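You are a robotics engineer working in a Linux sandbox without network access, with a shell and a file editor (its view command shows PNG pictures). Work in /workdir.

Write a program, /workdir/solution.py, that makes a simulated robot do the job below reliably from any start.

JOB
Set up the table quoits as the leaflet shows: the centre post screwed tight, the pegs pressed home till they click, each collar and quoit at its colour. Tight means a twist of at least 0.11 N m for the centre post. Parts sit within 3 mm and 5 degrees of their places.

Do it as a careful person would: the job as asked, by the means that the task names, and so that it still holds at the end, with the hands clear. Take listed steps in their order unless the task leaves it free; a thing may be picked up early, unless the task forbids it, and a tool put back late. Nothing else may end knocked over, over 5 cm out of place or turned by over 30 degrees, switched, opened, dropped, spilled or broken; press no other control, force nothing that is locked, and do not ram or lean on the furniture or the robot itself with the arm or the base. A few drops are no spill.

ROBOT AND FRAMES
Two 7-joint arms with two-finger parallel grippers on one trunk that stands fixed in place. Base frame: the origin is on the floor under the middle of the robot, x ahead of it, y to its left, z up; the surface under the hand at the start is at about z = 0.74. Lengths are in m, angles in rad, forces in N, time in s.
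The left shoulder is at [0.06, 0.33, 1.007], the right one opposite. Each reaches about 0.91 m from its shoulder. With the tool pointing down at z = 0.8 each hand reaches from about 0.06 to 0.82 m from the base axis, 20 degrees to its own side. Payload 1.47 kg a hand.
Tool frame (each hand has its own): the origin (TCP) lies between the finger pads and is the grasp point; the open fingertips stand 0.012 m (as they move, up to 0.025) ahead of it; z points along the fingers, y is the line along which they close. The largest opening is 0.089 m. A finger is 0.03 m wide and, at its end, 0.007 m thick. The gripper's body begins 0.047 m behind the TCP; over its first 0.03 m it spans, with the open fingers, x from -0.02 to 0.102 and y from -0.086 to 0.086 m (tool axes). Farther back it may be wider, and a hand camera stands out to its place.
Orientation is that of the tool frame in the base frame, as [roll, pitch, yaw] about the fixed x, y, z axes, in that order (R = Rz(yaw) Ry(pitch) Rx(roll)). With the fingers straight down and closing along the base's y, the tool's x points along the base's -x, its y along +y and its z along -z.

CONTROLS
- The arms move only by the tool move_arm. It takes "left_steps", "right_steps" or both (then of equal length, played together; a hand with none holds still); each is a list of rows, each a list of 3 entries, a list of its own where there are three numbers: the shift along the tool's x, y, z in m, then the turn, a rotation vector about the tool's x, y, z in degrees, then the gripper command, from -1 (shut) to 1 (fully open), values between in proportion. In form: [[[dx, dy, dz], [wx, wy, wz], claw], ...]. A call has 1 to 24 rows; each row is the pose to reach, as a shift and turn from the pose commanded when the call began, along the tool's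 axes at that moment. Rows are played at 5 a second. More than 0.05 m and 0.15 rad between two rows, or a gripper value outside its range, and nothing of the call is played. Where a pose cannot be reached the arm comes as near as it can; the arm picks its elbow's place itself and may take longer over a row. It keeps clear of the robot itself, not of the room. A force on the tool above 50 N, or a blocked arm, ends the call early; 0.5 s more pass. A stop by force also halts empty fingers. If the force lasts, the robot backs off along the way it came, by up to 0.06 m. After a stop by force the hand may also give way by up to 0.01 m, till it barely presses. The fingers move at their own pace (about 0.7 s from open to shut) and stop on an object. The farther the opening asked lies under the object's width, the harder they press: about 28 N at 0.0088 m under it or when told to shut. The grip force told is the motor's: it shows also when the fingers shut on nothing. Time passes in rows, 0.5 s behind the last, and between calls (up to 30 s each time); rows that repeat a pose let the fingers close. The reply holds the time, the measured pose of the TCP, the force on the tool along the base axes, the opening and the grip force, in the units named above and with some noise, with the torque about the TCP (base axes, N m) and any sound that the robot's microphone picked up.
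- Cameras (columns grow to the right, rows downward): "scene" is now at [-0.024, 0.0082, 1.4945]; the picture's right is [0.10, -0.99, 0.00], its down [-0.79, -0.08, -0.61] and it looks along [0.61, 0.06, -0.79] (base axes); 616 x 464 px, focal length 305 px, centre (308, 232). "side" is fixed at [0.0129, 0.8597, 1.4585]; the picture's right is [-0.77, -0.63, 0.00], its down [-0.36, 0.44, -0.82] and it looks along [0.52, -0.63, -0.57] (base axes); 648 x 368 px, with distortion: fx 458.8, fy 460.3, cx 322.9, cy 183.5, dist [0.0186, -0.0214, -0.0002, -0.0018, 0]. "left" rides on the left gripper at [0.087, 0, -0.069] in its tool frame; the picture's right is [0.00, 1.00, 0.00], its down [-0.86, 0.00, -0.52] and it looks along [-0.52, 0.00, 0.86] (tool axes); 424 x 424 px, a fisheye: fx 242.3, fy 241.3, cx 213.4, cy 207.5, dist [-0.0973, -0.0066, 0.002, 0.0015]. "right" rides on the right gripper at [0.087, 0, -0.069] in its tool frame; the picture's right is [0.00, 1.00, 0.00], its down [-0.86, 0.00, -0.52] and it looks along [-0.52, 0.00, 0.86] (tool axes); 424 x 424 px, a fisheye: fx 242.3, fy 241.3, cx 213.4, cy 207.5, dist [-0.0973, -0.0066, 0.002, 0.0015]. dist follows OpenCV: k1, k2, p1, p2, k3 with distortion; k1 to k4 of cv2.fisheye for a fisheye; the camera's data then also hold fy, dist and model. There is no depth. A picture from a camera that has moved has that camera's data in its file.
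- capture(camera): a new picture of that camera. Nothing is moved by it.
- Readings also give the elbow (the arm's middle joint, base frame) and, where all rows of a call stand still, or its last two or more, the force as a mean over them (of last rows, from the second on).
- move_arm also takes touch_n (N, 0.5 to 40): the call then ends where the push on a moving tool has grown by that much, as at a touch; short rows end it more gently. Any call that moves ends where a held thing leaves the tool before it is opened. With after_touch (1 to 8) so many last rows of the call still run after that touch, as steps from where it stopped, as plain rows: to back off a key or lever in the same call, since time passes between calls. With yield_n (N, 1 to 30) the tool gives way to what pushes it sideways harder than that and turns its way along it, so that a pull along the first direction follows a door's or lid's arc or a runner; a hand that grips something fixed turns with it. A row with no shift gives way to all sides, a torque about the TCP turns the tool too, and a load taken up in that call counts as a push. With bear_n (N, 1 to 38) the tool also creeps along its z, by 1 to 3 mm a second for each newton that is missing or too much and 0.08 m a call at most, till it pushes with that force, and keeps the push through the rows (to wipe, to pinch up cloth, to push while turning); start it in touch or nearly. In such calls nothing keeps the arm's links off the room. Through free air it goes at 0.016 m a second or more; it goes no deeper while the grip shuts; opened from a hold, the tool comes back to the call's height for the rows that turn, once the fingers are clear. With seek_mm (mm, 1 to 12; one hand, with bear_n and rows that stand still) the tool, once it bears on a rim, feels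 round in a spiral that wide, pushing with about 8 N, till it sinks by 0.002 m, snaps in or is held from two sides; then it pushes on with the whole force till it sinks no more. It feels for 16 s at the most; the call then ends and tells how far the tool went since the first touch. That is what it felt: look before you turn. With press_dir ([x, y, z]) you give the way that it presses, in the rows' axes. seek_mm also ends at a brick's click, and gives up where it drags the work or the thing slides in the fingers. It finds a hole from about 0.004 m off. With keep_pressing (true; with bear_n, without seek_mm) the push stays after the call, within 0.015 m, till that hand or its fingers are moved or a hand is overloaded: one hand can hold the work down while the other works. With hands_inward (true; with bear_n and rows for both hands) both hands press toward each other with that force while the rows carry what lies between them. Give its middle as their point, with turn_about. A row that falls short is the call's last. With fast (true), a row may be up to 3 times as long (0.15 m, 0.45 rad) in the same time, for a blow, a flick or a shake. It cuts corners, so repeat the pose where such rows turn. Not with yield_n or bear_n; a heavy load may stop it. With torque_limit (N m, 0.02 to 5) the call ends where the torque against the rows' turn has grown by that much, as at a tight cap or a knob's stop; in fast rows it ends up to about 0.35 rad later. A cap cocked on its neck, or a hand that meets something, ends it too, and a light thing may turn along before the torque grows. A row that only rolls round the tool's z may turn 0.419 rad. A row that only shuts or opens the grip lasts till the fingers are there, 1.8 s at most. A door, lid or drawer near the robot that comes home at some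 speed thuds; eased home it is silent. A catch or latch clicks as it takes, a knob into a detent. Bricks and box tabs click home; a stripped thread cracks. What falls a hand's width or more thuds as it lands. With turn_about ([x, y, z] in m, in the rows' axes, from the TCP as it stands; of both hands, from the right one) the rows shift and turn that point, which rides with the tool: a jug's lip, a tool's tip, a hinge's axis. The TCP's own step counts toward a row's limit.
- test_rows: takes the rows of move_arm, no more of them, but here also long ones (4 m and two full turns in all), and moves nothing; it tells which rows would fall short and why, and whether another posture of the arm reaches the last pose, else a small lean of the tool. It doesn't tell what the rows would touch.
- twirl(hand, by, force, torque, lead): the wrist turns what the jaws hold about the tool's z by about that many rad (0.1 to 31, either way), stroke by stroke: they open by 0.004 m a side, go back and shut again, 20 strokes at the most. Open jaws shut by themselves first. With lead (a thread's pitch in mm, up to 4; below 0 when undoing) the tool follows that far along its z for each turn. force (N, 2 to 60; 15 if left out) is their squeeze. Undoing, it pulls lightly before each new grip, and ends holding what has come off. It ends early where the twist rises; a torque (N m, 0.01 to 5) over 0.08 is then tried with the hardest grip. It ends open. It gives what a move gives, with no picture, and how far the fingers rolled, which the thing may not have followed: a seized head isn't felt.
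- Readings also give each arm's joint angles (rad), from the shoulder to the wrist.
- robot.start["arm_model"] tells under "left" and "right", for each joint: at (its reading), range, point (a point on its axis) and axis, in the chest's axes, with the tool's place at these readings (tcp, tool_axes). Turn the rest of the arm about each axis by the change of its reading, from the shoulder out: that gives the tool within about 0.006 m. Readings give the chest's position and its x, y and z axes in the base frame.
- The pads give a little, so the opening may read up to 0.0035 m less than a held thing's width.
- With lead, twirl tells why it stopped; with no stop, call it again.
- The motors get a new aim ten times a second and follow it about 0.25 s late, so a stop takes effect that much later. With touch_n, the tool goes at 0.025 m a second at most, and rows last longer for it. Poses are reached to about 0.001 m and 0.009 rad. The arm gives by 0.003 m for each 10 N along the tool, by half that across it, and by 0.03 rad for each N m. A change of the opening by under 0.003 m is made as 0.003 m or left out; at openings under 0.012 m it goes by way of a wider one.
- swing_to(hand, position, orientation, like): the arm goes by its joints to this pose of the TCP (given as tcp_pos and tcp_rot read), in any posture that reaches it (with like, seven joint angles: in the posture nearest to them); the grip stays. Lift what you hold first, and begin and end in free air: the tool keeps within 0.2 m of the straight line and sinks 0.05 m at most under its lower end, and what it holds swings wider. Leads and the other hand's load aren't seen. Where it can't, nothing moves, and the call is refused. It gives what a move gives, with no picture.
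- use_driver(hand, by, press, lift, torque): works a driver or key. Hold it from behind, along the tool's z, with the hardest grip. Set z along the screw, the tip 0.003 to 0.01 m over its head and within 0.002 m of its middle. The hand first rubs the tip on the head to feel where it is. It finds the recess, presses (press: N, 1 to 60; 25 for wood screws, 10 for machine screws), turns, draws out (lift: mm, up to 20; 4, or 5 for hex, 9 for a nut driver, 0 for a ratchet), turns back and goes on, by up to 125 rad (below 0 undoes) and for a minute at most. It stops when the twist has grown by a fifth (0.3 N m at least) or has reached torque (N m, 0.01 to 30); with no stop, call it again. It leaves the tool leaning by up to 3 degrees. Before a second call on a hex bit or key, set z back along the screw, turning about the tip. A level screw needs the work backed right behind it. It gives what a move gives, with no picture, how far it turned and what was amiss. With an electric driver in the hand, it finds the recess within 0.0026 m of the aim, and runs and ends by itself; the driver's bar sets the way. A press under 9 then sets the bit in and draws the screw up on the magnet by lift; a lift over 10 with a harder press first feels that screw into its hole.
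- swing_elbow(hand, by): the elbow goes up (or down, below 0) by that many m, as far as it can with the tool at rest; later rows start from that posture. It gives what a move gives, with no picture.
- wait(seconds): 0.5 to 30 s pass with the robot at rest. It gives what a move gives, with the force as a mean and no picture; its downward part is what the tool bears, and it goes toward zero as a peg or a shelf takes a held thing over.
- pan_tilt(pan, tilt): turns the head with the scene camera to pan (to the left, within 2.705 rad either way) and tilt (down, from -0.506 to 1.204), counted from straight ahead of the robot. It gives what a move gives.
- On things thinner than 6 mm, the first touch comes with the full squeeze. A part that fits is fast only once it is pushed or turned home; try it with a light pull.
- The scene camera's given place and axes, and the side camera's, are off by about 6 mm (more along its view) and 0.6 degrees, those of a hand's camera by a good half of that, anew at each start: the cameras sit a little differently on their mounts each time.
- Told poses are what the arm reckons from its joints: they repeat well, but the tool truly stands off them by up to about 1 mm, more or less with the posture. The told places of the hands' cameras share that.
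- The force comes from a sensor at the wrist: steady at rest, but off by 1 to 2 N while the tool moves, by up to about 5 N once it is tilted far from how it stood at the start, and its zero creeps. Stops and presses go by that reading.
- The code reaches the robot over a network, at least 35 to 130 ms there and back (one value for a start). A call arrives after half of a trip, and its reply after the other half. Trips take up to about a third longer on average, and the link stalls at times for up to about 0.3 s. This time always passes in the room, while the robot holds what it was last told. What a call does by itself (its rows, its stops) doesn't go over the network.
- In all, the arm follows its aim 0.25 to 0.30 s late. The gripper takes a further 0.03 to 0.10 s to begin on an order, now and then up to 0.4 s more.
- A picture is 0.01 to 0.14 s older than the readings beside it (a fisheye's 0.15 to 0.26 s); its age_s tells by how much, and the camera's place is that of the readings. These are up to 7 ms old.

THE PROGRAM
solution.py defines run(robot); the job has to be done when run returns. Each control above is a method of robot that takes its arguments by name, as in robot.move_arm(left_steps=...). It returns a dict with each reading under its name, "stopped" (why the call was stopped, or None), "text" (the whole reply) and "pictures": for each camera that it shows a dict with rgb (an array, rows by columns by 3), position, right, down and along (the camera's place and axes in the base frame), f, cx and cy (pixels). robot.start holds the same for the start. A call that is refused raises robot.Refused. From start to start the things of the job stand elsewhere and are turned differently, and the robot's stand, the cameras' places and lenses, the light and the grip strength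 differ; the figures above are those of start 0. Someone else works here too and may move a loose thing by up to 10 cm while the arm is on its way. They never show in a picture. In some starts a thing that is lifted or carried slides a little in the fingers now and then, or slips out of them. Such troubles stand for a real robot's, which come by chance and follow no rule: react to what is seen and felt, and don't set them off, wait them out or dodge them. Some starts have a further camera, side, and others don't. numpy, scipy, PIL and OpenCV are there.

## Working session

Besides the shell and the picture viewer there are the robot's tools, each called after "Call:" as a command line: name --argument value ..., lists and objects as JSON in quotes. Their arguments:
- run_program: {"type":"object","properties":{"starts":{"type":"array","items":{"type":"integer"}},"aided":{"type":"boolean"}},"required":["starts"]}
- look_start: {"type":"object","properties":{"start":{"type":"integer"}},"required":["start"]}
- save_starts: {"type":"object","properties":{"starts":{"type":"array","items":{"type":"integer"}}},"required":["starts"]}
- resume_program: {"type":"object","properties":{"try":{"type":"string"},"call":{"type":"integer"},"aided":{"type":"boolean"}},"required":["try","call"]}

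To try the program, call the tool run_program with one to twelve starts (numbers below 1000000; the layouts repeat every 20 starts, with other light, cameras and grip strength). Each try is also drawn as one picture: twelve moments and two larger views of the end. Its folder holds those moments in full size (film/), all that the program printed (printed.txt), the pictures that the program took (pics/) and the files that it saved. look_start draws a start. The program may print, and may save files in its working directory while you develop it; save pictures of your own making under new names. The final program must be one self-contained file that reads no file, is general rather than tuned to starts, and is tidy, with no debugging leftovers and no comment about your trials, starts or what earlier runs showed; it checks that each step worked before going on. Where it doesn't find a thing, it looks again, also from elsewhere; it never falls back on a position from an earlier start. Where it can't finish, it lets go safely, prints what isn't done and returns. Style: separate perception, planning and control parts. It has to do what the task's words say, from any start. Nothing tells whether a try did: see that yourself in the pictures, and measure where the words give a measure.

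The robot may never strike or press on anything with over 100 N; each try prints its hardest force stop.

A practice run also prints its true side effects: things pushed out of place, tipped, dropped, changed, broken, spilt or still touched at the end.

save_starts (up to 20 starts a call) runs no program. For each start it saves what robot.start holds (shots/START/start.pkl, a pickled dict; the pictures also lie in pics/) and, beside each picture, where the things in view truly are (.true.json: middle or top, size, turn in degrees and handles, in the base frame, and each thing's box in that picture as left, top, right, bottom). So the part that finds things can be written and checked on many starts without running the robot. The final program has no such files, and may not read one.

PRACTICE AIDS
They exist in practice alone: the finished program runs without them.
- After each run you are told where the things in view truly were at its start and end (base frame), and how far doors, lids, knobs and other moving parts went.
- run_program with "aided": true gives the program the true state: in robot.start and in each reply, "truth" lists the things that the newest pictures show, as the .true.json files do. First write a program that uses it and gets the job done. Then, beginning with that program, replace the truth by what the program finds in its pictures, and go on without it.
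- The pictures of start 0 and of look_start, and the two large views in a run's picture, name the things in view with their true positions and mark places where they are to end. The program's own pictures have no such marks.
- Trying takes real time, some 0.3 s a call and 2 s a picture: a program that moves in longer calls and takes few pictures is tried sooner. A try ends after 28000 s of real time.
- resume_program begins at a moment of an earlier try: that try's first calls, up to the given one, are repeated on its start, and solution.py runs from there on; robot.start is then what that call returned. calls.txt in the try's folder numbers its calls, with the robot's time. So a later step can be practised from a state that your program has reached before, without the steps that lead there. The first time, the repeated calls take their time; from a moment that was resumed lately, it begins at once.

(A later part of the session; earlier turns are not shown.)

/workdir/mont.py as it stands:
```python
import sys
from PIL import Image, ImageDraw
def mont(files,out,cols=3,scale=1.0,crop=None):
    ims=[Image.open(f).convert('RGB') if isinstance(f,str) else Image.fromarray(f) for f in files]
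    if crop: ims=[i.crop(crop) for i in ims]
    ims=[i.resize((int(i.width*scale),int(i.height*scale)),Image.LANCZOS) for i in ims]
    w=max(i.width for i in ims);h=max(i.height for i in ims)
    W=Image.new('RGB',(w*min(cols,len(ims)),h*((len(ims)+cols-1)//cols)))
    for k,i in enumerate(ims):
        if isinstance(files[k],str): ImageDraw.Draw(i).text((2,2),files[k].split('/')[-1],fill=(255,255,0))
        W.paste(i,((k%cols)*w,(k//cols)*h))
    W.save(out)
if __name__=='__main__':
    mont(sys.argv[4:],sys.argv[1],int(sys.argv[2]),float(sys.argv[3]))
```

```bash
cd /workdir; cat src/55_skills.py src/60_job.py; cat debug.py
```

```text
# ----------------------------------------------------------------------------
# Control: looking round, fetching and carrying
# ----------------------------------------------------------------------------

# Where the cameras look, as (x, y, heading, tilt). The slanting views show the sticks clear of their rack.
DOWN, SLANT = CAMERA_TILT, CAMERA_TILT + 0.26
SURVEY = {"right": [(0.56, -0.38, 1.0, DOWN), (0.56, -0.1, -0.7, DOWN)],
          "left": [(0.6, 0.57, -0.7, DOWN), (0.52, 0.45, -0.9, SLANT), (0.62, 0.37, -1.0, DOWN),
                   (0.52, 0.3, 1.0, SLANT), (0.56, 0.13, 0.7, DOWN)]}
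WIDER_SURVEY = {"right": [(0.48, -0.52, 0.7, DOWN), (0.7, -0.45, 0.7, DOWN), (0.68, -0.2, -0.7, DOWN),
                          (0.5, -0.25, -0.9, SLANT), (0.5, 0.0, -0.6, SLANT)],
                "left": [(0.48, 0.7, -0.6, DOWN), (0.72, 0.66, -0.4, DOWN), (0.76, 0.45, -0.5, DOWN),
                         (0.66, 0.22, 0.7, DOWN), (0.45, 0.35, 1.1, DOWN)]}
PARKED_JOINTS = (-0.59, -0.4, 0.0, 2.3, 0.0, 1.23, -0.59)


class Handler:
    """Both arms at the table, and what they know of it."""

    def __init__(self, robot):
        self.link = Link(robot)
        self.arms = {hand: Arm(self.link, hand) for hand in HANDS}
        self.scene = Scene()

    def _go(self, arm, pose):
        load = carried(inverse(arm.on_part), arm.part.shape.spheres) if arm.part else NO_SPHERES
        arm.follow(route(arm.hand, arm.coordinates, pose, arm.opening, self.scene.spheres(arm.part), load))

    def park(self, arm):
        pose = hand_pose((0.36, 1.6 * SHOULDER[arm.hand][1], 1.0), 0.0)
        if distance(arm.pose, pose) > 0.02:
            self._go(arm, pose)
            if arm.part is None:
                arm.unwind(PARKED_JOINTS)

    def travel(self, arm, pose):
        """Take a hand over everything to a pose, with the other one out of the way."""
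        for other in self.arms.values():
            if other is not arm:
                self.park(other)
        self._go(arm, pose)

    def rise(self, arm, height):
        arm.move(within_reach(arm.hand, shifted(arm.pose, height * UP)))

    def holder(self, part):
        return next((arm for arm in self.arms.values() if arm.part is part), None)

    def look_at(self, arm, point, height, heading, tilt):
        """A view of a point; None where the hand cannot go."""
        pose = viewpoint(self.scene, arm.hand, np.asarray(point), height, heading, tilt)
        if pose is None:
            return None
        if arm.part is None:
            arm.asked = FULL_OPENING
        self.travel(arm, pose)
        return arm.look()

    def overview(self, spots):
        views = [self.look_at(self.arms[hand], (x, y, TABLE), 1.04, heading, tilt)
                 for hand in spots for x, y, heading, tilt in spots[hand]]
        return [view for view in views if view]

    def calibrate(self, arm):
        """Learn how a hand's camera sits from views of the lower bar all round."""
        for _ in range(3):
            middle = self.scene.cross.pose[:3, 3]
            ways = ((0.96, 1.6, 0.0), (0.96, 0.8, CAMERA_TILT), (0.95, 0.0, 0.0), (0.96, -1.6, 0.0), (0.99, -2.4, 0.0))
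            views = [self.look_at(arm, middle, height, bearing(arm.hand, middle) + heading, tilt) for height, heading, tilt in ways]
            views = [view for view in views if view]
            if len(views) >= 3:
                mount, pose, match = calibrate(views, self.scene.cross.shape, self.scene.cross.pose)
                if match > 0.6:
                    arm.camera.mount = mount
                    self.scene.move_cross(pose)
                    return
            self.scene.find_cross(Plan(self.overview({arm.hand: [(*middle[:2], 0.0, 0.3)]})))
        raise Setback("the %s camera's views of the lower bar do not agree" % arm.hand)

    def get_bearings(self):
        """Find the leaflet, the trays and the lower bar, calibrate the cameras, and find the parts."""
        for arm in self.arms.values():
            self.park(arm)
        views = self.overview(SURVEY)
        if not self.scene.find_cross(Plan(views)):
            views += self.overview(WIDER_SURVEY)
            if not self.scene.find_cross(Plan(views)):
                raise Setback("the lower bar is not in sight")
        self.scene.read_surroundings(Plan(views))
        for arm in self.arms.values():
            self.calibrate(arm)
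        plan = Plan(views)
        self.scene.read_surroundings(plan)
        self.scene.find_parts(plan)

    def survey(self, wanted=()):
        """Find the cross and the loose parts anew; look from more places if one of those wanted is missing."""
        views = []
        for spots in (SURVEY, WIDER_SURVEY):
            views += self.overview(spots)
            plan = Plan(views)
            found = self.scene.find_cross(plan)
            self.scene.find_parts(plan)
            if found and all(part.pose is not None for part in wanted):
                break
        self.scene.read_surroundings(plan)
        if not found:
            raise Setback("the cross is not in sight")

    def _track(self, arm, part):
        if not self.scene.track(part, arm.look()):
            raise Setback("the %s is not where it was" % part.name)

    def fetch(self, part, choose):
        """Pick a part up by the grasp that choose(hands) gives, and lift it; gives the arm."""
        def hover(height):
            return within_reach(arm.hand, shifted(part.pose @ grasp.on_part, height * UP))

        grasp = choose(HANDS)
        arm = self.arms[grasp.hand]
        arm.asked = FULL_OPENING
        high = OVERHEAD - lowest_point(part.pose @ grasp.on_part, grasp.opening, NO_SPHERES)
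        self.travel(arm, hover(max(high, 0.07)))
        self._track(arm, part)
        grasp = choose([arm.hand])
        if grasp is None:
            raise Setback("the %s hand cannot take the %s" % (arm.hand, part.name))
        arm.set_opening(grasp.opening)
        self.travel(arm, hover(0.03))
        self._track(arm, part)
        goal = part.pose @ grasp.on_part
        arm.move(hover(0.022))
        part.missed.append(goal)
        if arm.feel(goal, 4):
            if arm.pose[2, 3] > goal[2, 3] + 0.003:
                raise Setback("the fingers touched something above the %s" % part.name)
            arm.step(0.001 * UP)
        arm.grip(part)
        arm.move(shifted(arm.pose, 0.02 * UP))
        part.missed.pop()
        return arm

    def check_grip(self, arm, view):
        """Take note of where a view shows the held part in the fingers."""
        part = arm.part
        fit = Fit(part.shape, arm.held_pose, [view], (0.002, 0.0002, 0.001, 0.003, 0.03, 0.003), reach=5)
        self.note_grip(arm, fit)

    def note_grip(self, arm, fit):
        pass

    def hover(self, arm, seat, heights):
        """Bring the held part down to each height above its seat on the cross, looking at both every time.

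        Gives the hand's pose for letting go.
        """
        part, scene = arm.part, self.scene
        way = placing(scene, part, arm.hand, arm.on_part, scene.cross.pose @ seat)
        if way is None:
            raise Setback("the %s hand cannot bring the %s to its place" % (arm.hand, part.name))

        def goal(height=0.0):
            return shifted(scene.cross.pose @ seat @ frame(turn=way.spin * UP) @ arm.on_part, height * UP)

        for height in heights:
            if height == heights[0]:
                self.travel(arm, within_reach(arm.hand, goal(height)))
            else:
                arm.move(goal(height))
            view = arm.look()
            self.check_grip(arm, view)
            if not scene.track_cross([view]):
                raise Setback("the cross is not where it was")
        arm.trim(goal(heights[-1]))
        return goal(way.drop)

    def let_go(self, arm, height):
        arm.release(arm.opening + 0.012)
        self.rise(arm, height)

    def put_down(self, arm, place):
        """Lay the held part on the table at a pose."""
        part = arm.part
        way = placing(self.scene, part, arm.hand, arm.on_part, place)
        if way is None:
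            raise Setback("the %s hand cannot put the %s down" % (arm.hand, part.name))
        goal = place @ frame(turn=way.spin * UP) @ arm.on_part
        self.travel(arm, shifted(goal, 0.03 * UP))
        arm.feel(shifted(goal, -0.003 * UP), 4)
        self.let_go(arm, 0.06)
        part.pose = place


# ----------------------------------------------------------------------------
# The job
# ----------------------------------------------------------------------------

ATTEMPTS = 6
STROKE = 4.6                       # how far the wrist turns the post at a time


def seat_on_deck(colour, shape, sunk=0.0):
    return frame((*SEATS[colour], Bar.height / 2 + shape.height / 2 - sunk))


class Job(Handler):
    def height_over(self, arm, seat):
        return arm.held_pose[2, 3] - (self.scene.cross.pose @ seat)[2, 3]

    def overhead(self, part, seat):
        """How high over its seat a part clears everything."""
        return OVERHEAD - (self.scene.cross.pose @ seat)[2, 3] + part.shape.height / 2

    def relay(self, part, target):
        """Put a part down where a hand can take it on to its target."""
        scene = self.scene
        lying_at = part.pose
        for place in resting_places(scene, part)[:60:5]:
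            part.pose = place
            onward = transfer(scene, part, target)
            part.pose = lying_at
            for skews in ((0.0,), np.radians([-8, 8, -14, 14])) if onward else ():
                def choose(hands):
                    return transfer(scene, part, place, hands, skews=skews)

                if choose(HANDS):
                    return self.put_down(self.fetch(part, choose), place)
        raise Setback("no hand can take the %s" % part.name)

    def take(self, part, seat):
        """The arm that holds a part so that it can bring it to its seat."""
        def choose(hands):
            return transfer(self.scene, part, self.scene.cross.pose @ seat, hands)

        if part.held:
            return self.holder(part)
        if part.pose is None:
            raise Setback("the %s is not in sight" % part.name)
        if choose(HANDS) is None:
            self.relay(part, self.scene.cross.pose @ seat)
        return self.fetch(part, choose)

    def lower_into(self, arm, seat, goal, entered):
        """Lower the held part until it is at most so high above its seat; feel round where it meets a rim."""
        arm.feel(shifted(goal, -0.002 * UP), 4)
        if self.height_over(arm, seat) > entered:
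            arm.seek(4, 8)
        if self.height_over(arm, seat) > entered:
            raise Setback("the %s did not go in" % arm.part.name)

    def confirm(self, arm, part):
        """Look whether a part that was let go is at its seat."""
        view = arm.look()
        if not self.scene.track_cross([view]):
            raise Setback("the cross is not where it was")
        fit = self.scene.fit_seated(part, [view])
        return fit

    def lay_upper_bar(self):
        part, seat = self.scene.upper, np.eye(4)
        arm = self.take(part, seat)
        self.lower_into(arm, seat, self.hover(arm, seat, (0.08, 0.031)), 0.003)
        self.let_go(arm, 0.08)
        self.scene.fix(part, seat)
        self.confirm(arm, part)

    def stand_post(self):
        part, seat = self.scene.post, seat_on_deck("white", POST)
        arm = self.take(part, seat)
        self.lower_into(arm, seat, self.hover(arm, seat, (0.07, 0.022)), 0.008)
        self.let_go(arm, 0.03)
        self.scene.fix(part, seat)
        self.confirm(arm, part)

    def run_down(self, arm, start):
        """Turn the post with the fingers, bearing down on it so that the cross stays put; True once it gets stiff."""
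        arm.set_opening(0.0)
        if abs(arm.opening - POST.width) > 0.005:
            raise Setback("the fingers did not meet the centre post")
        arm.bear(10)
        stiff = arm.roll(STROKE, torque_limit=0.08)
        arm.bear(0)
        arm.set_opening(0.034)
        return stiff

    def tighten(self, arm, start, push):
        """Turn the post under the palm, which bears more twist than the fingers; gives the twist that it stands."""
        if not arm.feel(shifted(start, -0.04 * UP), 3):
            raise Setback("the palm did not meet the centre post")
        arm.bear(push)
        arm.roll(STROKE - 0.5, torque_limit=1.7 * TIGHT)
        arm.bear(push)
        twists = [0.0, 0.0]
        while len(twists) < 9 and min(twists[-2:]) < 2 * TIGHT:
            arm.step(roll=0.05)
            twists.append(arm.reading("torque")[2])
        arm.bear(0)
        return np.mean(twists[-2:])

    def screw_post(self):
        scene, post = self.scene, self.scene.post
        arm = min(self.arms.values(), key=lambda arm: strain(arm.hand, post.pose @ hand_on(POST, 0.0, 0.0)))
        heading = bearing(arm.hand, post.pose[:3, 3]) + STROKE / 2
        on_post = hand_on(POST, heading, 0.0)
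        arm.asked = 0.04
        self.travel(arm, shifted(on_post, post.pose[:3, 3] + 0.05 * UP))
        if not scene.track_cross([arm.look()]):
            raise Setback("the cross is not where it was")
        start = shifted(on_post, post.pose[:3, 3])

        def return_stroke():
            if arm.pose[2, 3] < start[2, 3] - 0.01:
                self.rise(arm, 0.008)
            arm.roll(arm.coordinates[3] - heading)
            arm.move(start)

        arm.move(shifted(start, 0.03 * UP))
        if arm.feel(start, 4):
            raise Setback("the fingers touched something above the centre post")
        for _ in range(5):
            stiff = self.run_down(arm, start)
            return_stroke()
            if stiff:
                break
        for push in (24, 24, 30, 30, 36, 36, 36, 36):
            if self.tighten(arm, start, push) > 1.7 * TIGHT:
                self.rise(arm, 0.08)
                return self.confirm(arm, post)
            return_stroke()
        raise Setback("the centre post does not get tight")

    def press(self, arm, deepest):
        """Push straight down until there is a click; True if there was one."""
        clicks, rest = self.link.clicks, arm.force
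        for _ in range(24):
            force = arm.force - rest
            if self.link.clicks > clicks or force[2] > 42 or arm.pose[2, 3] < deepest:
                break
            arm.step((*0.0003 * force[:2], -0.003))
        arm.bear(0)
        return self.link.clicks > clicks

    def press_home(self, peg):
        """Press on the top of a peg with the shut fingertips."""
        top = peg.pose @ frame((0, 0, PEG.height / 2))
        hand, goal = fingertip_pose(self.scene, peg, top[:3, 3])
        arm = self.arms[hand]
        arm.asked = 0.0
        self.travel(arm, shifted(goal, 0.025 * UP))
        if not arm.feel(shifted(goal, -0.003 * UP), 3):
            raise Setback("the fingertips did not meet the peg")
        clicked = self.press(arm, goal[2, 3] - 0.004)
        proud = arm.pose[2, 3] - goal[2, 3]
        self.rise(arm, 0.03)
        if not clicked and proud > 0.002:
            raise Setback("the peg does not go home")

    def insert_peg(self, colour):
        scene, seat = self.scene, seat_on_deck(colour, PEG, TENON)
        pegs = [peg for peg in scene.pegs if peg.seat is None]
        part = min(pegs, key=lambda peg: (not peg.held, peg.pose is None or distance(peg.pose, scene.cross.pose)))
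        arm = self.take(part, seat)
        goal = self.hover(arm, seat, (self.overhead(part, seat), TENON + 0.008))
        self.lower_into(arm, seat, goal, TENON - 0.0015)
        clicked = self.press(arm, goal[2, 3] - 0.004)
        self.let_go(arm, 0.06)
        scene.fix(part, seat)
        self.confirm(arm, part)
        if not clicked:
            self.press_home(part)

    def thread_ring(self, part, colour):
        seat = seat_on_deck(colour, part.shape)
        arm = self.take(part, seat)
        goal = self.hover(arm, seat, (self.overhead(part, seat),))
        arm.feel(shifted(goal, 0.0005 * UP), 4)
        if arm.pose[2, 3] > goal[2, 3] + 0.004:
            raise Setback("the %s met something on its way down" % part.name)
        self.let_go(arm, 0.085)
        self.scene.fix(part, seat)
        self.confirm(arm, part)

    def withdraw(self):
        """Take both hands straight up from whatever they were doing."""
        for arm in self.arms.values():
            arm.aim = arm.pose
            if arm.part is None and arm.asked == 0:
                arm.set_opening(arm.opening + 0.012)
            load = carried(inverse(arm.on_part), arm.part.shape.spheres) if arm.part else NO_SPHERES
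            height = OVERHEAD - lowest_point(arm.pose, arm.opening, load)
            if height > 0:
                self.rise(arm, height)

    def persist(self, step, wanted=()):
        """Do a step; after a setback, look round and try again."""
        for attempt in range(ATTEMPTS):
            try:
                if attempt:
                    self.withdraw()
                    self.survey(wanted)
                return step()
            except Setback as setback:
                print("Setback: %s." % setback)
        raise Setback("it failed %d times" % ATTEMPTS)

    def work(self):
        scene = self.scene
        self.get_bearings()
        self.persist(self.lay_upper_bar, [scene.upper])
        self.persist(self.stand_post, [scene.post])
        self.persist(self.screw_post)
        for colour in ("blue", "green", "yellow", "red"):
            self.persist(lambda: self.insert_peg(colour), scene.pegs)
        for rings in (scene.collars, scene.quoits):
            for colour, part in rings.items():
                self.persist(lambda: self.thread_ring(part, colour), [part])
        for arm in self.arms.values():
            self.park(arm)


def run(robot):
    Job(robot).work()


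# ---- dev wrapper (not in the final file) ----
import pickle as _pickle, time as _time, traceback as _tb
np.set_printoptions(precision=4, suppress=True, linewidth=220)
_LOG = []; _TR = []; _STATE = {}
def _ps(T): return 'None' if T is None else '%s y%.1f l%.1f' % (T[:3, 3], np.degrees(yaw_of(T)), np.degrees(lean_of(T)))
def tr(*a):
    _TR.append('%d t%.0f ' % (len(_LOG), _STATE.get('t', 0)) + ' '.join(str(x) for x in a))
    if _STATE.get('echo'): print(_TR[-1])
def _true(name, pose):
    T = _STATE.get('truth') or []
    key = {'lower bar': 'lower cross', 'upper bar': 'upper cross'}.get(name, name)
    c = [t for t in T if key in t['name']]
    if not c or pose is None: return ''
    t = min(c, key=lambda t: np.linalg.norm(np.array(t['centre']) - pose[:3, 3]))
    e = (pose[:3, 3] - t['centre']) * 1000 + (0, 0, 7 * (name == 'lower bar'))
    return '| err %s y%s T%s' % (np.round(e, 1), t['yaw'], t['tilt'])
def _slide(r):
    T = r['truth']['things'] if isinstance(r['truth'], dict) else r['truth']
    for h, arm in _STATE['job'].arms.items():
        if arm.part is None: _STATE.pop('in' + h, None); continue
        P = frame(r[h + '_tcp_pos']); P[:3, :3] = Rotation.from_euler('xyz', r[h + '_tcp_rot']).as_matrix()
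        key = {'upper bar': 'upper cross'}.get(arm.part.name, arm.part.name)
        c = [t for t in T if key in t['name'] and np.linalg.norm(np.array(t['centre']) - P[:3, 3]) < 0.08]
        if not c: continue
        t = min(c, key=lambda t: np.linalg.norm(np.array(t['centre']) - P[:3, 3]))
        e = (apply(inverse(P), t['centre']) - inverse(arm.on_part)[:3, 3]) * 1000
        now = np.r_[e, t['tilt'] - np.degrees(lean_of(P @ inverse(arm.on_part)))]
        if 'in' + h not in _STATE or abs(now - _STATE['in' + h]).max() > 1.6:
            tr('  INHAND' if 'in' + h not in _STATE else '  SLIDE', arm.part.name, np.round(now, 1), 'F', r[h + '_force']); _STATE['in' + h] = now
class _Rec:
    def __init__(s, robot): s._r = robot; s.start = robot.start; s.Refused = robot.Refused
    def __getattr__(s, name):
        def f(**k):
            try: r = getattr(s._r, name)(**k)
            except s.Refused as e:
                _LOG.append((name, k, str(e))); raise
            q = dict(r); q['pictures'] = {c: {a: b for a, b in p.items() if a != 'rgb'} for c, p in r.get('pictures', {}).items()}
            _LOG.append((name, k, q))
            if 't' in r: _STATE['t'] = r['t']
            if name == 'capture' and 'truth' in r: _STATE['truth'] = r['truth']['things'] if isinstance(r['truth'], dict) else r['truth']
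            ex = [l[:110] for l in r['text'].split('\n') if not l.startswith(('t:', 'left_', 'right_', 'chest', 'head', 'left joints', 'right joints', 'taken'))]
            if name == 'move_arm' and 'truth' in r and 'job' in _STATE: _slide(r)
            if name == 'swing_to': tr('     . swing', k['hand'], r[k['hand'] + '_joint angles'], ex or '')
            if name == 'wait': tr('     . wait', r['left_force'], r['left_torque'], r['right_force'], ex or '')
            if name == 'move_arm':
                h = 'left' if 'left_steps' in k else 'right'
                opts = {a: b for a, b in k.items() if not a.endswith('steps') and a != 'press_dir'}
                F = np.array(r[h + '_force'])
                if ex or opts or np.linalg.norm(F) > 2.5 or len(k[h + '_steps']) in (1, 3):
                    tr('     .', h[0], opts or '', r[h + '_tcp_pos'], 'F', r[h + '_force'], 'Tz', r[h + '_torque'][2], 'w', r[h + '_gripper_width'], ex or '')
            return r
        return f
def _wrap(owner, name, after=None, before=None):
    f = getattr(owner, name) if owner else globals()[name]
    def g(*a, **k):
        if before: before(*a, **k)
        t = _time.process_time(); r = f(*a, **k)
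        _STATE['dt'] = _time.process_time() - t
        if after: after(r, *a, **k)
        return r
    setattr(owner, name, g) if owner else globals().__setitem__(name, g)
_Fit0 = Fit.__init__
def _fit(self, *a, **k):
    _Fit0(self, *a, **k); _STATE['fit'] = self
Fit.__init__ = _fit
def _m(): f = _STATE['fit']; return 'm%.2f/%d' % (f.match, f.expected)
_wrap(Scene, 'track_cross', lambda r, s, *a, **k: tr('  cross', r, _ps(s.cross.pose), _m(), _true('lower bar', s.cross.pose)))
_wrap(Scene, 'track', lambda r, s, p, v: tr('  track', p.name, r, _ps(p.pose), _m(), len(p.views), _true(p.name, p.pose)))
_wrap(Scene, 'find_parts', lambda r, s, plan: [tr('  found', p.name, _ps(p.pose)) for p in s.loose()] + [tr('  dt %.1f' % _STATE['dt'])])
_wrap(Scene, 'read_surroundings', lambda r, s, plan: tr('  leaflet', s.leaflet[:, :3].min(0, initial=9), s.leaflet[:, :3].max(0, initial=-9), 'trays %.3f' % (s.trays.sum() * Plan.cell ** 2)))
_wrap(Scene, 'fit_seated', lambda f, s, p, v: tr('  seated', p.name, np.round((f.pose - p.pose)[:3, 3] * 1000, 1), 'l%.1f' % np.degrees(lean_of(f.pose)), _m(), _true(p.name, f.pose)))
_wrap(None, 'calibrate', lambda r, v, *a: tr('  calib', len(v), np.round(r[0][:3, 3] * 1000, 1), np.round(Rotation.from_matrix(r[0][:3, :3]).as_rotvec() * 1000, 1), _ps(r[1]), '%.2f' % r[2], _true('lower bar', r[1])))
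_wrap(None, 'transfer', lambda g, s, p, *a, **k: tr('  transfer', p.name, g and (g.hand, np.round(coordinates(p.pose @ g.on_part, 0), 3), round(g.opening, 3), round(g.cost, 2)), 'dt %.1f' % _STATE['dt']))
_wrap(Handler, 'note_grip', None, lambda s, arm, f: tr('  held', arm.part.name, np.round((inverse(arm.held_pose) @ f.pose)[:3, 3] * 1000, 1), np.round(np.degrees(Rotation.from_matrix((inverse(arm.held_pose) @ f.pose)[:3, :3]).as_rotvec()), 1), 'm%.2f/%d' % (f.match, f.expected), 'nominal', _true(arm.part.name, arm.held_pose), 'at', np.round(arm.coordinates, 2)))
for _n in ('fetch', 'put_down', 'survey', 'relay', 'screw_post', 'press', 'tighten', 'press_home'):
    _wrap(Job, _n, None, (lambda n: lambda s, *a, **k: tr(n.upper(), *[x.name for x in a if isinstance(x, Part)]))(_n))
_S0 = Setback.__init__
def _sb(self, *a): _S0(self, *a); tr('SETBACK', *a)
Setback.__init__ = _sb
_J0 = Job.__init__
def _j(self, r): _J0(self, r); _STATE['job'] = self
Job.__init__ = _j
ATTEMPTS = 3
_P0 = Job.persist
def _p(self, *a):
    try: _P0(self, *a)
    except Setback:
        if self.scene.post.seat is None or any(arm.part for arm in self.arms.values()): raise
Job.persist = _p
_run = run
def run(robot):
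    try: _run(_Rec(robot))
    except Exception: print(_tb.format_exc()[-900:])
    finally:
        print('calls', len(_LOG), 't', _STATE.get('t'), 'cpu %.0f' % _time.process_time())
        open('trace.txt', 'w').write('\n'.join(_TR) + '\n')
        _pickle.dump(({k: v for k, v in robot.start.items() if k != 'pictures'}, _LOG), open('log.pkl', 'wb'))
```

```bash
cd /workdir; ls runs | tail -30; ls cache; cat replay.py mk.py ev.py dev.py; nproc; free -g
```

```text
002_start1
003_start0
004_start0
005_start0
006_start0
007_start0
008_start0
009_start0
010_start0
011_start0
012_start0
013_start21
013_start22
013_start23
013_start24
013_start25
013_start26
013_start27
013_start28
013_start29
013_start30
014_start23
015_start23
016_start23
017_start23
018_start23
019_start0
019_start31
013_21.pkl
013_22.pkl
013_23.pkl
013_24.pkl
013_25.pkl
013_26.pkl
013_27.pkl
013_28.pkl
013_29.pkl
013_30.pkl
"""replay.py RUN [upto]: run the current code against a run's recorded replies."""
import sys, pickle, glob, numpy as np
from PIL import Image
import dbg
from dbg import *
class Done(BaseException): pass
def folder(n): return glob.glob('/workdir/runs/'+(n.replace('_','_start').rjust(0) if isinstance(n,str) and '_' in n else '%03d_*'%int(n)))[0]
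_files={}
def picture(f,i,c,p):
    if f not in _files:
        log=pickle.load(open(f+'/log.pkl','rb'))[1]
        names=sorted((n for n in glob.glob(f+'/pics/*.png') if '/000_' not in n),key=lambda n:int(n.split('/')[-1].split('_')[0]))
        calls=[k for k,e in enumerate(log,1) if e[0]=='capture']
        if len(names)!=len(calls): print('picture count differs',len(names),len(calls))
        _files[f]=dict(zip(calls,names))
    return dict(p,rgb=np.array(Image.open(_files[f][i]).convert('RGB')))
class Fake:
    class Refused(Exception): pass
    def __init__(s,n,upto=None):
        s.f=folder(n); s.start,s.log=pickle.load(open(s.f+'/log.pkl','rb')); s.i=0; s.upto=upto or len(s.log)
    def __getattr__(s,name):
        def f(**k):
            if s.i>=s.upto: raise Done()
            n,a,r=s.log[s.i]; s.i+=1
            if n!=name or set(a)!=set(k): print('DIVERGED at',s.i,n,list(a),name,list(k)); raise Done()
            if isinstance(r,str): raise s.Refused(r)
            return dict(r,pictures={c:picture(s.f,s.i,c,p) for c,p in r['pictures'].items()})
        return f
def replay(n,upto=None,echo=False):
    dbg._STATE['echo']=echo; dbg._LOG.clear()
    try: dbg._run(dbg._Rec(Fake(n,upto)))
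    except Done: pass
    return dbg._STATE['job']
def views(n,cams=None):
    """{call: (View, truth)} of a run"""
    f=folder(n); last,log=pickle.load(open(f+'/log.pkl','rb')); cams=cams or {h:Camera() for h in HANDS}; out={}
    for i,(name,k,r) in enumerate(log,1):
        if isinstance(r,str): continue
        if 'left_tcp_pos' in r: last=r
        if name=='capture' and k['camera'] in HANDS:
            h=k['camera']; T=frame(last[h+'_tcp_pos']); T[:3,:3]=Rotation.from_euler('xyz',last[h+'_tcp_rot']).as_matrix()
            v=View(picture(f,i,h,r['pictures'][h]),cams[h],T,last[h+'_gripper_width']); v.hand=h; t=r.get('truth'); v.truth=t['things'] if isinstance(t,dict) else t; out[i]=v
    return out
if __name__=='__main__': replay(sys.argv[1],int(sys.argv[2]) if len(sys.argv)>2 else None,True)
"""cache survey views of runs: mk.py 013_21 ..."""
from dev import *
for n in sys.argv[1:]:
    log=pickle.load(open(folder(n)+'/log.pkl','rb'))[1]
    caps=[k for k,e in enumerate(log,1) if e[0]=='capture']
    j=replay(n,caps[16]); V=views(n,{h:j.arms[h].camera for h in HANDS})
    vs=[V[i] for i in caps[:7]]
    T={}
    for v in vs:
        for t in v.truth or []: T[(t['name'],tuple(t['centre']))]=t
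    pickle.dump((vs,list(T.values()),[V[i] for i in caps[7:17]]),open('cache/%s.pkl'%n,'wb'))
from dev import *
ims=[]
for f in sorted(glob.glob('cache/%s*'%(sys.argv[1] if len(sys.argv)>1 else ''))):
    vs,T,_=pickle.load(open(f,'rb'))
    for v in vs: v.scores={}
    t=time.time(); P=Plan(vs); S=Scene(); S.read_surroundings(P); ok=S.find_cross(P); S.find_parts(P)
    dbg._STATE['truth']=T; out=[]
    pegs=np.array([t['centre'] for t in T if t['name']=='peg']); pegs=pegs[np.argsort(pegs[:,1])]
    dbg._STATE['truth']=T+[dict(name='peg',centre=list(2*pegs[0]-pegs[1]),yaw=0,tilt=0)]
    for p in S.parts:
        if p.pose is None: out.append(p.name+' MISSING'); continue
        key={'upper bar':'upper cross'}.get(p.name,p.name)
        tt=min((t for t in dbg._STATE['truth'] if key in t['name']),key=lambda t:np.linalg.norm(t['centre']-p.pose[:3,3]))
        e=(p.pose[:3,3]-tt['centre'])*1000; dl=np.degrees(lean_of(p.pose))-tt['tilt']
        if np.linalg.norm(e)>2.6 or abs(dl)>4: out.append('%s %s l%.0f/%d'%(p.name,np.round(e,1),np.degrees(lean_of(p.pose)),tt['tilt']))
    print(f[6:-4],ok,'leaf',S.leaflet[:,:2].min(0,initial=9),S.leaflet[:,1].max(initial=-9).round(2),'trays %.3f'%(S.trays.sum()*Plan.cell**2),len(P.standing()),'%.1fs'%(time.time()-t),out)
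    im=np.dstack([S.trays*150+P.field*60,P.bare*120+P.field*60,(P.score('grey',TRAY)*200)]).astype(np.uint8)
    for c in P.standing(): cv2.circle(im,tuple(int(x) for x in ((c-Plan.corner)/Plan.cell)[::-1]),3,(255,255,255),1)
    for c in S.leaflet[::15,:2]: cv2.circle(im,tuple(int(x) for x in ((c-Plan.corner)/Plan.cell)[::-1]),2,(255,255,0),1)
    ims.append(top(im))
mont(ims[:12],'pics/m.png',3,0.7)
import pickle, json, glob, time, sys
import numpy as np, cv2
from PIL import Image
from replay import *
from mont import mont
np.set_printoptions(precision=4,suppress=True,linewidth=200)
def draw(view,items=(),scale=2,spheres=NO_SPHERES,crop=None,centre=None,marks=True):
    im=cv2.resize(np.clip(view.rgb*150,0,255).astype(np.uint8),None,fx=scale,fy=scale,interpolation=cv2.INTER_CUBIC)
    allp=[]
    for shape,pose in items:
        for g in shape.edges(apply(inverse(pose),view.pose[:3,3])):
            if not len(g[1]): continue
            X=apply(pose,g[1]); s=view.sees(X,spheres)
            for uv,k in zip(view.project(X),s):
                if marks: cv2.circle(im,tuple(int(round(v)) for v in (uv+.5)*scale-.5),1,(255,0,255) if k else (90,90,255),-1)
                allp.append(uv)
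        if marks:
            e=Edges(view,shape,pose,2,spheres)
            for uv in e.targets: cv2.circle(im,tuple(int(round(v)) for v in (uv+.5)*scale-.5),1,(0,255,0),-1)
    if crop:
        c=(np.clip(np.mean(allp,0) if centre is None else view.project(np.array(centre)),crop,424-crop)*scale).astype(int); r=int(crop*scale); im=im[c[1]-r:c[1]+r,c[0]-r:c[0]+r]
    return im
def ps(T): return '%s yaw %.1f lean %.1f'%(T[:3,3],np.degrees(yaw_of(T)),np.degrees(lean_of(T)))
def gray(a): return np.repeat(np.clip(a*255,0,255).astype(np.uint8)[...,None],3,2)
def top(a): return np.ascontiguousarray(a[::-1,::-1])
def run_views(n):
    """views of a run with calibrated cameras"""
    j=replay(n,45); V=views(n,{h:j.arms[h].camera for h in HANDS}); return j,V
2
               total        used        free      shared  buff/cache   available
Mem:               3           0           3           0           0           3
Swap:              0           0           0
```

```bash
cd /workdir; grep -v "^[0-9]* t[0-9]*      \. " runs/019_start0/trace.txt | cut -c1-200 | head -150
```

```text
19 t42   cross True [0.6062 0.0544 0.75  ] y0.4 l0.0 m0.97/153 | err [ 1.2  4.4 -0. ] y-90.0 T0
19 t42   leaflet [ 0.7636 -0.1694  0.74  ] [0.8795 0.2954 1.02  ] trays 0.142
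29 t62   calib 5 [ 1.6  2.6 -3.3] [-0.1  4.3  1. ] [0.6054 0.0503 0.75  ] y0.4 l0.0 0.88 | err [ 0.4  0.3 -0. ] y-90.0 T0
41 t88   calib 5 [-3.6 -0.8  0.2] [1.5 1.4 4.4] [0.6056 0.0501 0.75  ] y0.1 l0.0 0.92 | err [ 0.6  0.1 -0. ] y-90.0 T0
41 t88   leaflet [ 0.7699 -0.128   0.74  ] [0.8778 0.3358 1.02  ] trays 0.142
41 t88   found upper bar [0.4546 0.3881 0.758 ] y-93.8 l0.0
41 t88   found centre post [0.6277 0.2601 0.7901] y-0.0 l0.2
41 t88   found peg [0.6257 0.3152 0.7886] y0.0 l0.1
41 t88   found peg [0.6232 0.415  0.7888] y0.0 l0.2
41 t88   found peg [0.6256 0.364  0.7886] y0.0 l0.1
41 t88   found peg None
41 t88   found green collar [0.5393 0.3618 0.7545] y0.0 l0.0
41 t88   found red collar [0.5634 0.3193 0.7545] y-0.0 l0.0
41 t88   found blue collar [0.6059 0.5938 0.7465] y-0.1 l0.0
41 t88   found yellow collar [0.5429 0.2546 0.756 ] y-0.7 l12.6
41 t88   found white collar [0.5379 0.4157 0.7545] y0.0 l0.0
41 t88   found green quoit [ 0.4313 -0.3237  0.751 ] y-0.5 l12.3
41 t88   found red quoit [ 0.6595 -0.3818  0.7535] y0.0 l0.0
41 t88   found blue quoit [ 0.4754 -0.209   0.7535] y-0.0 l0.0
41 t88   found yellow quoit [ 0.5934 -0.2661  0.7535] y0.0 l0.0
41 t88   found white quoit [ 0.5587 -0.1883  0.7535] y-0.0 l0.0
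41 t88   dt 6.5
41 t88   transfer upper bar ('left', array([ 0.457,  0.429,  0.773, -1.637, -0.   ,  0.   ]), 0.048, np.float64(1.54)) dt 0.1
41 t88 FETCH upper bar
41 t88   transfer upper bar ('left', array([ 0.457,  0.429,  0.773, -1.637, -0.   ,  0.   ]), 0.048, np.float64(1.54)) dt 0.1
45 t109   track upper bar True [0.4543 0.3882 0.7585] y-93.7 l3.6 m0.91/638 3 | err [-0.7  0.2  0.5] y-94.0 T0
45 t109   transfer upper bar ('left', array([ 0.458,  0.429,  0.775, -1.635, -0.003,  0.063]), 0.048, np.float64(2.97)) dt 0.1
48 t112   track upper bar True [0.4551 0.3883 0.758 ] y-93.6 l0.0 m0.92/573 3 | err [0.1 0.3 0. ] y-94.0 T0
52 t119   INHAND upper bar [-0.6 -0.1 -0.  -0.1] F [0.1, 0.0, -1.1]
53 t124   SLIDE upper bar [-0.1  1.3  1.9  1.6] F [0.1, -0.1, -0.7]
55 t125   held upper bar [-0.1  0.2 -2.2] [-0.   2.6  0.2] m0.90/92 nominal | err [0.9 1.  2.2] y0.0 T3 at [ 0.56  0.05  0.85  0.   -0.   -0.  ]
55 t125   cross True [0.6054 0.0511 0.75  ] y0.5 l0.0 m0.89/195 | err [ 0.4  1.1 -0. ] y-90.0 T0
57 t127   held upper bar [ 0.1 -0.1 -2.5] [0.  2.5 0.2] m1.00/92 nominal | err [-0.   1.4  2.3] y0.0 T3 at [ 0.56  0.05  0.8   0.01 -0.   -0.  ]
57 t127   cross True [0.6052 0.0506 0.75  ] y0.4 l0.0 m0.96/211 | err [ 0.2  0.6 -0. ] y-90.0 T0
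61 t134   SLIDE upper bar [-0.6  0.5  0.4 -0.6] F [0.0, 0.0, -0.1]
64 t137   cross True [0.6058 0.0505 0.75  ] y0.7 l0.0 m0.84/402 | err [ 0.8  0.5 -0. ] y-90.0 T0
64 t137   seated upper bar [-0.1  0.  -0.4] l0.3 m0.92/190 | err [ 0.7  0.5 -0.4] y0.0 T0
64 t137   transfer centre post ('left', array([ 0.628,  0.26 ,  0.817, -0.175, -0.001,  0.004]), 0.03, np.float64(0.0)) dt 0.1
64 t137 FETCH centre post
64 t137   transfer centre post ('left', array([ 0.628,  0.26 ,  0.817, -0.175, -0.001,  0.004]), 0.03, np.float64(0.0)) dt 0.1
66 t140   track centre post True [0.6276 0.2593 0.7899] y-0.0 l0.4 m0.94/437 3 | err [ 0.6  0.3 -0.1] y-88.0 T0
66 t140   transfer centre post ('left', array([ 0.628,  0.259,  0.817, -0.175,  0.   ,  0.007]), 0.03, np.float64(0.0)) dt 0.1
69 t143   track centre post True [0.6279 0.2594 0.7902] y-0.0 l0.2 m0.99/436 3 | err [0.9 0.4 0.2] y-88.0 T0
73 t149   INHAND centre post [-0.   0.4  0.1 -0.3] F [0.2, 0.0, -0.2]
75 t154   held centre post [-0.7 -0.3 -0.3] [-0.2 -0.6 -0. ] m0.99/74 nominal | err [0.6 0.2 0. ] y-108.0 T1 at [ 0.61  0.05  0.9  -0.51  0.    0.  ]
75 t154   cross True [0.6062 0.0505 0.75  ] y0.6 l0.0 m0.80/394 | err [ 1.2  0.5 -0. ] y-90.0 T0
77 t155   held centre post [-0.7 -0.2 -0.4] [-0.2 -0.9 -0. ] m0.88/76 nominal | err [0.8 0.3 0.2] y-108.0 T0 at [ 0.61  0.05  0.85 -0.51  0.    0.  ]
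77 t155   cross True [0.6059 0.0507 0.75  ] y0.6 l0.0 m0.85/363 | err [ 0.9  0.7 -0. ] y-90.0 T0
81 t160   cross True [0.6063 0.051  0.75  ] y0.5 l0.0 m0.86/354 | err [ 0.3  1.  -0. ] y-90.0 T0
81 t160   seated centre post [ 0.3 -0.   3.5] l0.1 m0.86/145 | err [ 0.6  0.9 -0.5] y-108.0 T0
81 t160 SCREW_POST
84 t166   cross True [0.6057 0.0508 0.75  ] y0.6 l0.0 m0.86/390 | err [-0.3  0.8 -0. ] y-90.0 T0
123 t247 TIGHTEN
144 t277 TIGHTEN
166 t304 TIGHTEN
187 t329   cross True [0.605  0.0513 0.75  ] y-2.1 l0.0 m0.87/411 | err [-0.   0.3 -0. ] y-93.0 T0
187 t329   seated centre post [0.1 0.5 0.2] l0.4 m0.83/146 | err [0.1 0.8 0.2] y-132.0 T0
187 t329   transfer peg ('left', array([ 0.626,  0.315,  0.811, -0.873,  0.002,  0.001]), 0.026, np.float64(0.04)) dt 0.1
187 t329 FETCH peg
187 t329   transfer peg ('left', array([ 0.626,  0.315,  0.811, -0.873,  0.002,  0.001]), 0.026, np.float64(0.04)) dt 0.1
190 t336   track peg True [0.6256 0.3148 0.7888] y0.0 l0.3 m0.74/302 3 | err [  0.6 -49.2   0.8] y-88.0 T0
190 t336   transfer peg ('left', array([ 0.626,  0.315,  0.811, -0.873,  0.004,  0.004]), 0.026, np.float64(0.04)) dt 0.1
193 t339   track peg True [0.6254 0.3149 0.7887] y0.0 l0.7 m0.67/299 3 | err [  0.4 -49.1   0.7] y-88.0 T0
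197 t345   INHAND peg [-37.4 -30.2  20.7  -0.7] F [0.3, -0.6, 0.1]
199 t350   held peg [-1.4  0.  -0.2] [-0.   0.3  0. ] m0.88/32 nominal | err [ -23.8 -402.7  105.7] y-88.0 T0 at [ 0.6  -0.04  0.92 -0.56  0.    0.  ]
199 t350   cross True [0.6048 0.0517 0.75  ] y-2.2 l0.0 m0.90/331 | err [-0.2  0.7 -0. ] y-93.0 T0
201 t352   held peg [-1.1  0.1 -0. ] [0.1 1.3 0. ] m0.77/35 nominal | err [ -23.6 -402.    16.6] y-88.0 T0 at [ 0.6  -0.04  0.83 -0.56  0.    0.  ]
201 t352   cross True [0.6047 0.0516 0.75  ] y-2.2 l0.0 m0.93/292 | err [-0.3  0.6 -0. ] y-93.0 T0
202 t354 PRESS
214 t367   cross True [0.6037 0.0535 0.75  ] y-2.7 l0.0 m0.96/328 | err [-0.3  0.5 -0. ] y-93.0 T0
214 t367   seated peg [-0.1  0.5  0.7] l1.4 m0.81/94 | err [ -25.6 -399.9   -2.3] y-88.0 T0
214 t367   transfer peg ('left', array([ 0.626,  0.364,  0.811,  0.873, -0.001, -0.001]), 0.026, np.float64(0.03)) dt 0.1
214 t367 FETCH peg
214 t367   transfer peg ('left', array([ 0.626,  0.364,  0.811,  0.873, -0.001, -0.001]), 0.026, np.float64(0.03)) dt 0.1
216 t372   track peg True [0.6237 0.3639 0.7884] y-0.0 l0.2 m0.78/309 1 | err [-1.3 -0.1  0.4] y-88.0 T0
216 t372   transfer peg ('left', array([ 0.624,  0.364,  0.81 ,  0.873, -0.002,  0.002]), 0.026, np.float64(0.03)) dt 0.1
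219 t375   track peg True [0.6236 0.3636 0.7884] y-0.0 l0.5 m0.94/210 2 | err [-1.4 -0.4  0.4] y-88.0 T0
223 t381   INHAND peg [ 1.6  0.7  0.2 -0.5] F [0.2, -0.2, -0.1]
226 t388   held peg [-2.7 -0.1 -0.8] [-0.1 -0.4 -0. ] m0.90/31 nominal | err [-0.6  1.7  1.2] y161.0 T1 at [ 0.69  0.05  0.92 -1.09 -0.   -0.  ]
226 t388   cross True [0.6044 0.0527 0.75  ] y-2.7 l0.0 m0.89/312 | err [ 0.4 -0.3 -0. ] y-93.0 T0
228 t390   held peg [-2.8 -0.1 -0.7] [-0.1 -0.1  0. ] m0.90/30 nominal | err [-1.1  1.7  0.9] y161.0 T1 at [ 0.69  0.05  0.83 -1.09 -0.   -0.  ]
228 t390   cross True [0.6041 0.0525 0.75  ] y-2.7 l0.0 m0.95/277 | err [ 0.1 -0.5 -0. ] y-93.0 T0
230 t396 PRESS
240 t407   cross True [0.6006 0.0533 0.75  ] y-2.3 l0.0 m0.97/309 | err [ 0.6 -0.7 -0. ] y-93.0 T0
240 t407   seated peg [-1.2  1.3  0.3] l2.4 m1.00/94 | err [-0.6  2.   0.3] y161.0 T0
240 t407   transfer peg ('left', array([0.623, 0.415, 0.811, 0.175, 0.003, 0.002]), 0.026, np.float64(0.0)) dt 0.1
240 t407 FETCH peg
240 t407   transfer peg ('left', array([0.623, 0.415, 0.811, 0.175, 0.003, 0.002]), 0.026, np.float64(0.0)) dt 0.1
242 t411   track peg True [0.6222 0.4141 0.7887] y0.0 l0.2 m0.73/301 1 | err [-0.8  0.1  0.7] y-88.0 T0
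242 t411   transfer peg ('left', array([0.622, 0.414, 0.811, 0.175, 0.001, 0.004]), 0.026, np.float64(0.0)) dt 0.1
245 t414   track peg True [0.6221 0.4143 0.7887] y0.0 l0.4 m0.93/210 2 | err [-0.9  0.3  0.7] y-88.0 T0
249 t420   INHAND peg [ 0.2  1.1  0.4 -0.4] F [0.2, -0.1, -0.3]
251 t426   held peg [-1.4 -0.1 -0.2] [-0.   0.1  0. ] m0.83/30 nominal | err [-0.1  0.5  1. ] y-130.0 T0 at [ 0.51  0.06  0.92 -0.56  0.    0.  ]
251 t426   cross True [0.6005 0.0551 0.75  ] y-2.3 l0.0 m0.84/348 | err [ 0.5  1.1 -0. ] y-93.0 T0
253 t428   held peg [-0.8  0.   0.5] [-0.   2.3  0. ] m0.81/36 nominal | err [-0.8  0.5  0.7] y-130.0 T0 at [ 0.51  0.06  0.83 -0.56  0.    0.  ]
253 t428   cross True [0.6006 0.055  0.75  ] y-2.3 l0.0 m0.97/258 | err [ 0.6  1.  -0. ] y-93.0 T0
255 t432   SLIDE peg [0.9 0.1 0.9 1.4] F [0.4, -0.4, 0.0]
255 t432 PRESS
259 t437   SLIDE peg [0.2 1.  0.8 3.8] F [-3.2, 1.9, 19.0]
261 t439   SLIDE peg [ 0.   0.2 -5.2  2.7] F [1.2, -1.1, 11.8]
267 t445   cross True [0.5965 0.0572 0.75  ] y-2.9 l0.0 m0.79/305 | err [ 0.5  1.2 -0. ] y-93.0 T0
267 t445   seated peg [ 0.4 -0.3  0.3] l3.0 m0.98/94 | err [0.  0.4 0.3] y-131.0 T3
267 t445 SETBACK the peg is not in sight
268 t447 SURVEY
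284 t478   cross True [0.5973 0.0562 0.75  ] y-2.9 l0.0 m0.80/287 | err [ 1.3  0.2 -0. ] y-93.0 T0
284 t478   found peg None
284 t478   found green collar [0.5393 0.3616 0.7545] y0.0 l0.0
284 t478   found red collar [0.5637 0.3192 0.7545] y0.0 l0.0
284 t478   found blue collar [0.6061 0.5937 0.7465] y-0.0 l0.0
284 t478   found yellow collar [0.5428 0.2545 0.7561] y-0.6 l11.8
284 t478   found white collar [0.5383 0.4155 0.7545] y-0.0 l0.0
284 t478   found green quoit [ 0.4317 -0.3236  0.7514] y-0.5 l13.0
284 t478   found red quoit [ 0.6595 -0.3819  0.7535] y0.0 l0.0
284 t478   found blue quoit [ 0.4753 -0.2089  0.7535] y-0.0 l0.0
284 t478   found yellow quoit [ 0.5933 -0.2662  0.7535] y-0.0 l0.0
284 t478   found white quoit [ 0.5586 -0.1884  0.7535] y0.0 l0.0
284 t478   dt 2.6
307 t527   cross True [0.5973 0.0562 0.75  ] y-2.9 l0.0 m0.80/287 | err [ 1.3  0.2 -0. ] y-93.0 T0
307 t527   found peg None
307 t527   found green collar [0.5396 0.3619 0.7545] y0.1 l0.0
307 t527   found red collar [0.5641 0.3192 0.7545] y0.0 l0.0
307 t527   found blue collar [0.6067 0.5941 0.7465] y-0.1 l0.0
307 t527   found yellow collar [0.5428 0.2545 0.7561] y-0.6 l11.8
307 t527   found white collar [0.5378 0.4157 0.7545] y0.0 l0.0
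307 t527   found green quoit [ 0.4312 -0.3234  0.7499] y-0.4 l11.9
307 t527   found red quoit [ 0.6595 -0.3816  0.7535] y-0.0 l0.0
307 t527   found blue quoit [ 0.475  -0.2085  0.7535] y0.0 l0.0
307 t527   found yellow quoit [ 0.5934 -0.266   0.7535] y0.0 l0.0
307 t527   found white quoit [ 0.5583 -0.188   0.7535] y0.0 l0.0
307 t527   dt 5.2
307 t527   leaflet [ 0.7686 -0.1829  0.74  ] [0.8765 0.2808 1.02  ] trays 0.143
307 t527 SETBACK the peg is not in sight
307 t527 SURVEY
324 t571   cross True [0.5972 0.0561 0.75  ] y-2.9 l0.0 m0.79/291 | err [ 1.2  0.1 -0. ] y-93.0 T0
324 t571   found peg None
324 t571   found green collar [0.5392 0.3618 0.7545] y0.1 l0.0
324 t571   found red collar [0.5637 0.3194 0.7545] y0.0 l0.0
324 t571   found blue collar [0.6059 0.5937 0.7465] y-0.0 l0.0
324 t571   found yellow collar [0.5423 0.2542 0.7545] y-0.4 l0.0
324 t571   found white collar [0.538  0.4157 0.7545] y-0.0 l0.0
324 t571   found green quoit [ 0.4313 -0.3236  0.7509] y-0.5 l12.9
324 t571   found red quoit [ 0.6594 -0.3819  0.7535] y0.0 l0.0
324 t571   found blue quoit [ 0.4753 -0.209   0.7535] y-0.0 l0.0
324 t571   found yellow quoit [ 0.5933 -0.2663  0.7535] y-0.0 l0.0
324 t571   found white quoit [ 0.5586 -0.1884  0.7535] y-0.0 l0.0
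324 t571   dt 2.7
347 t620   cross True [0.5972 0.0561 0.75  ] y-2.9 l0.0 m0.79/291 | err [ 1.2  0.1 -0. ] y-93.0 T0
347 t620   found peg None
347 t620   found green collar [0.5395 0.3621 0.7545] y0.0 l0.0
347 t620   found red collar [0.564  0.3194 0.7545] y-0.0 l0.0
```

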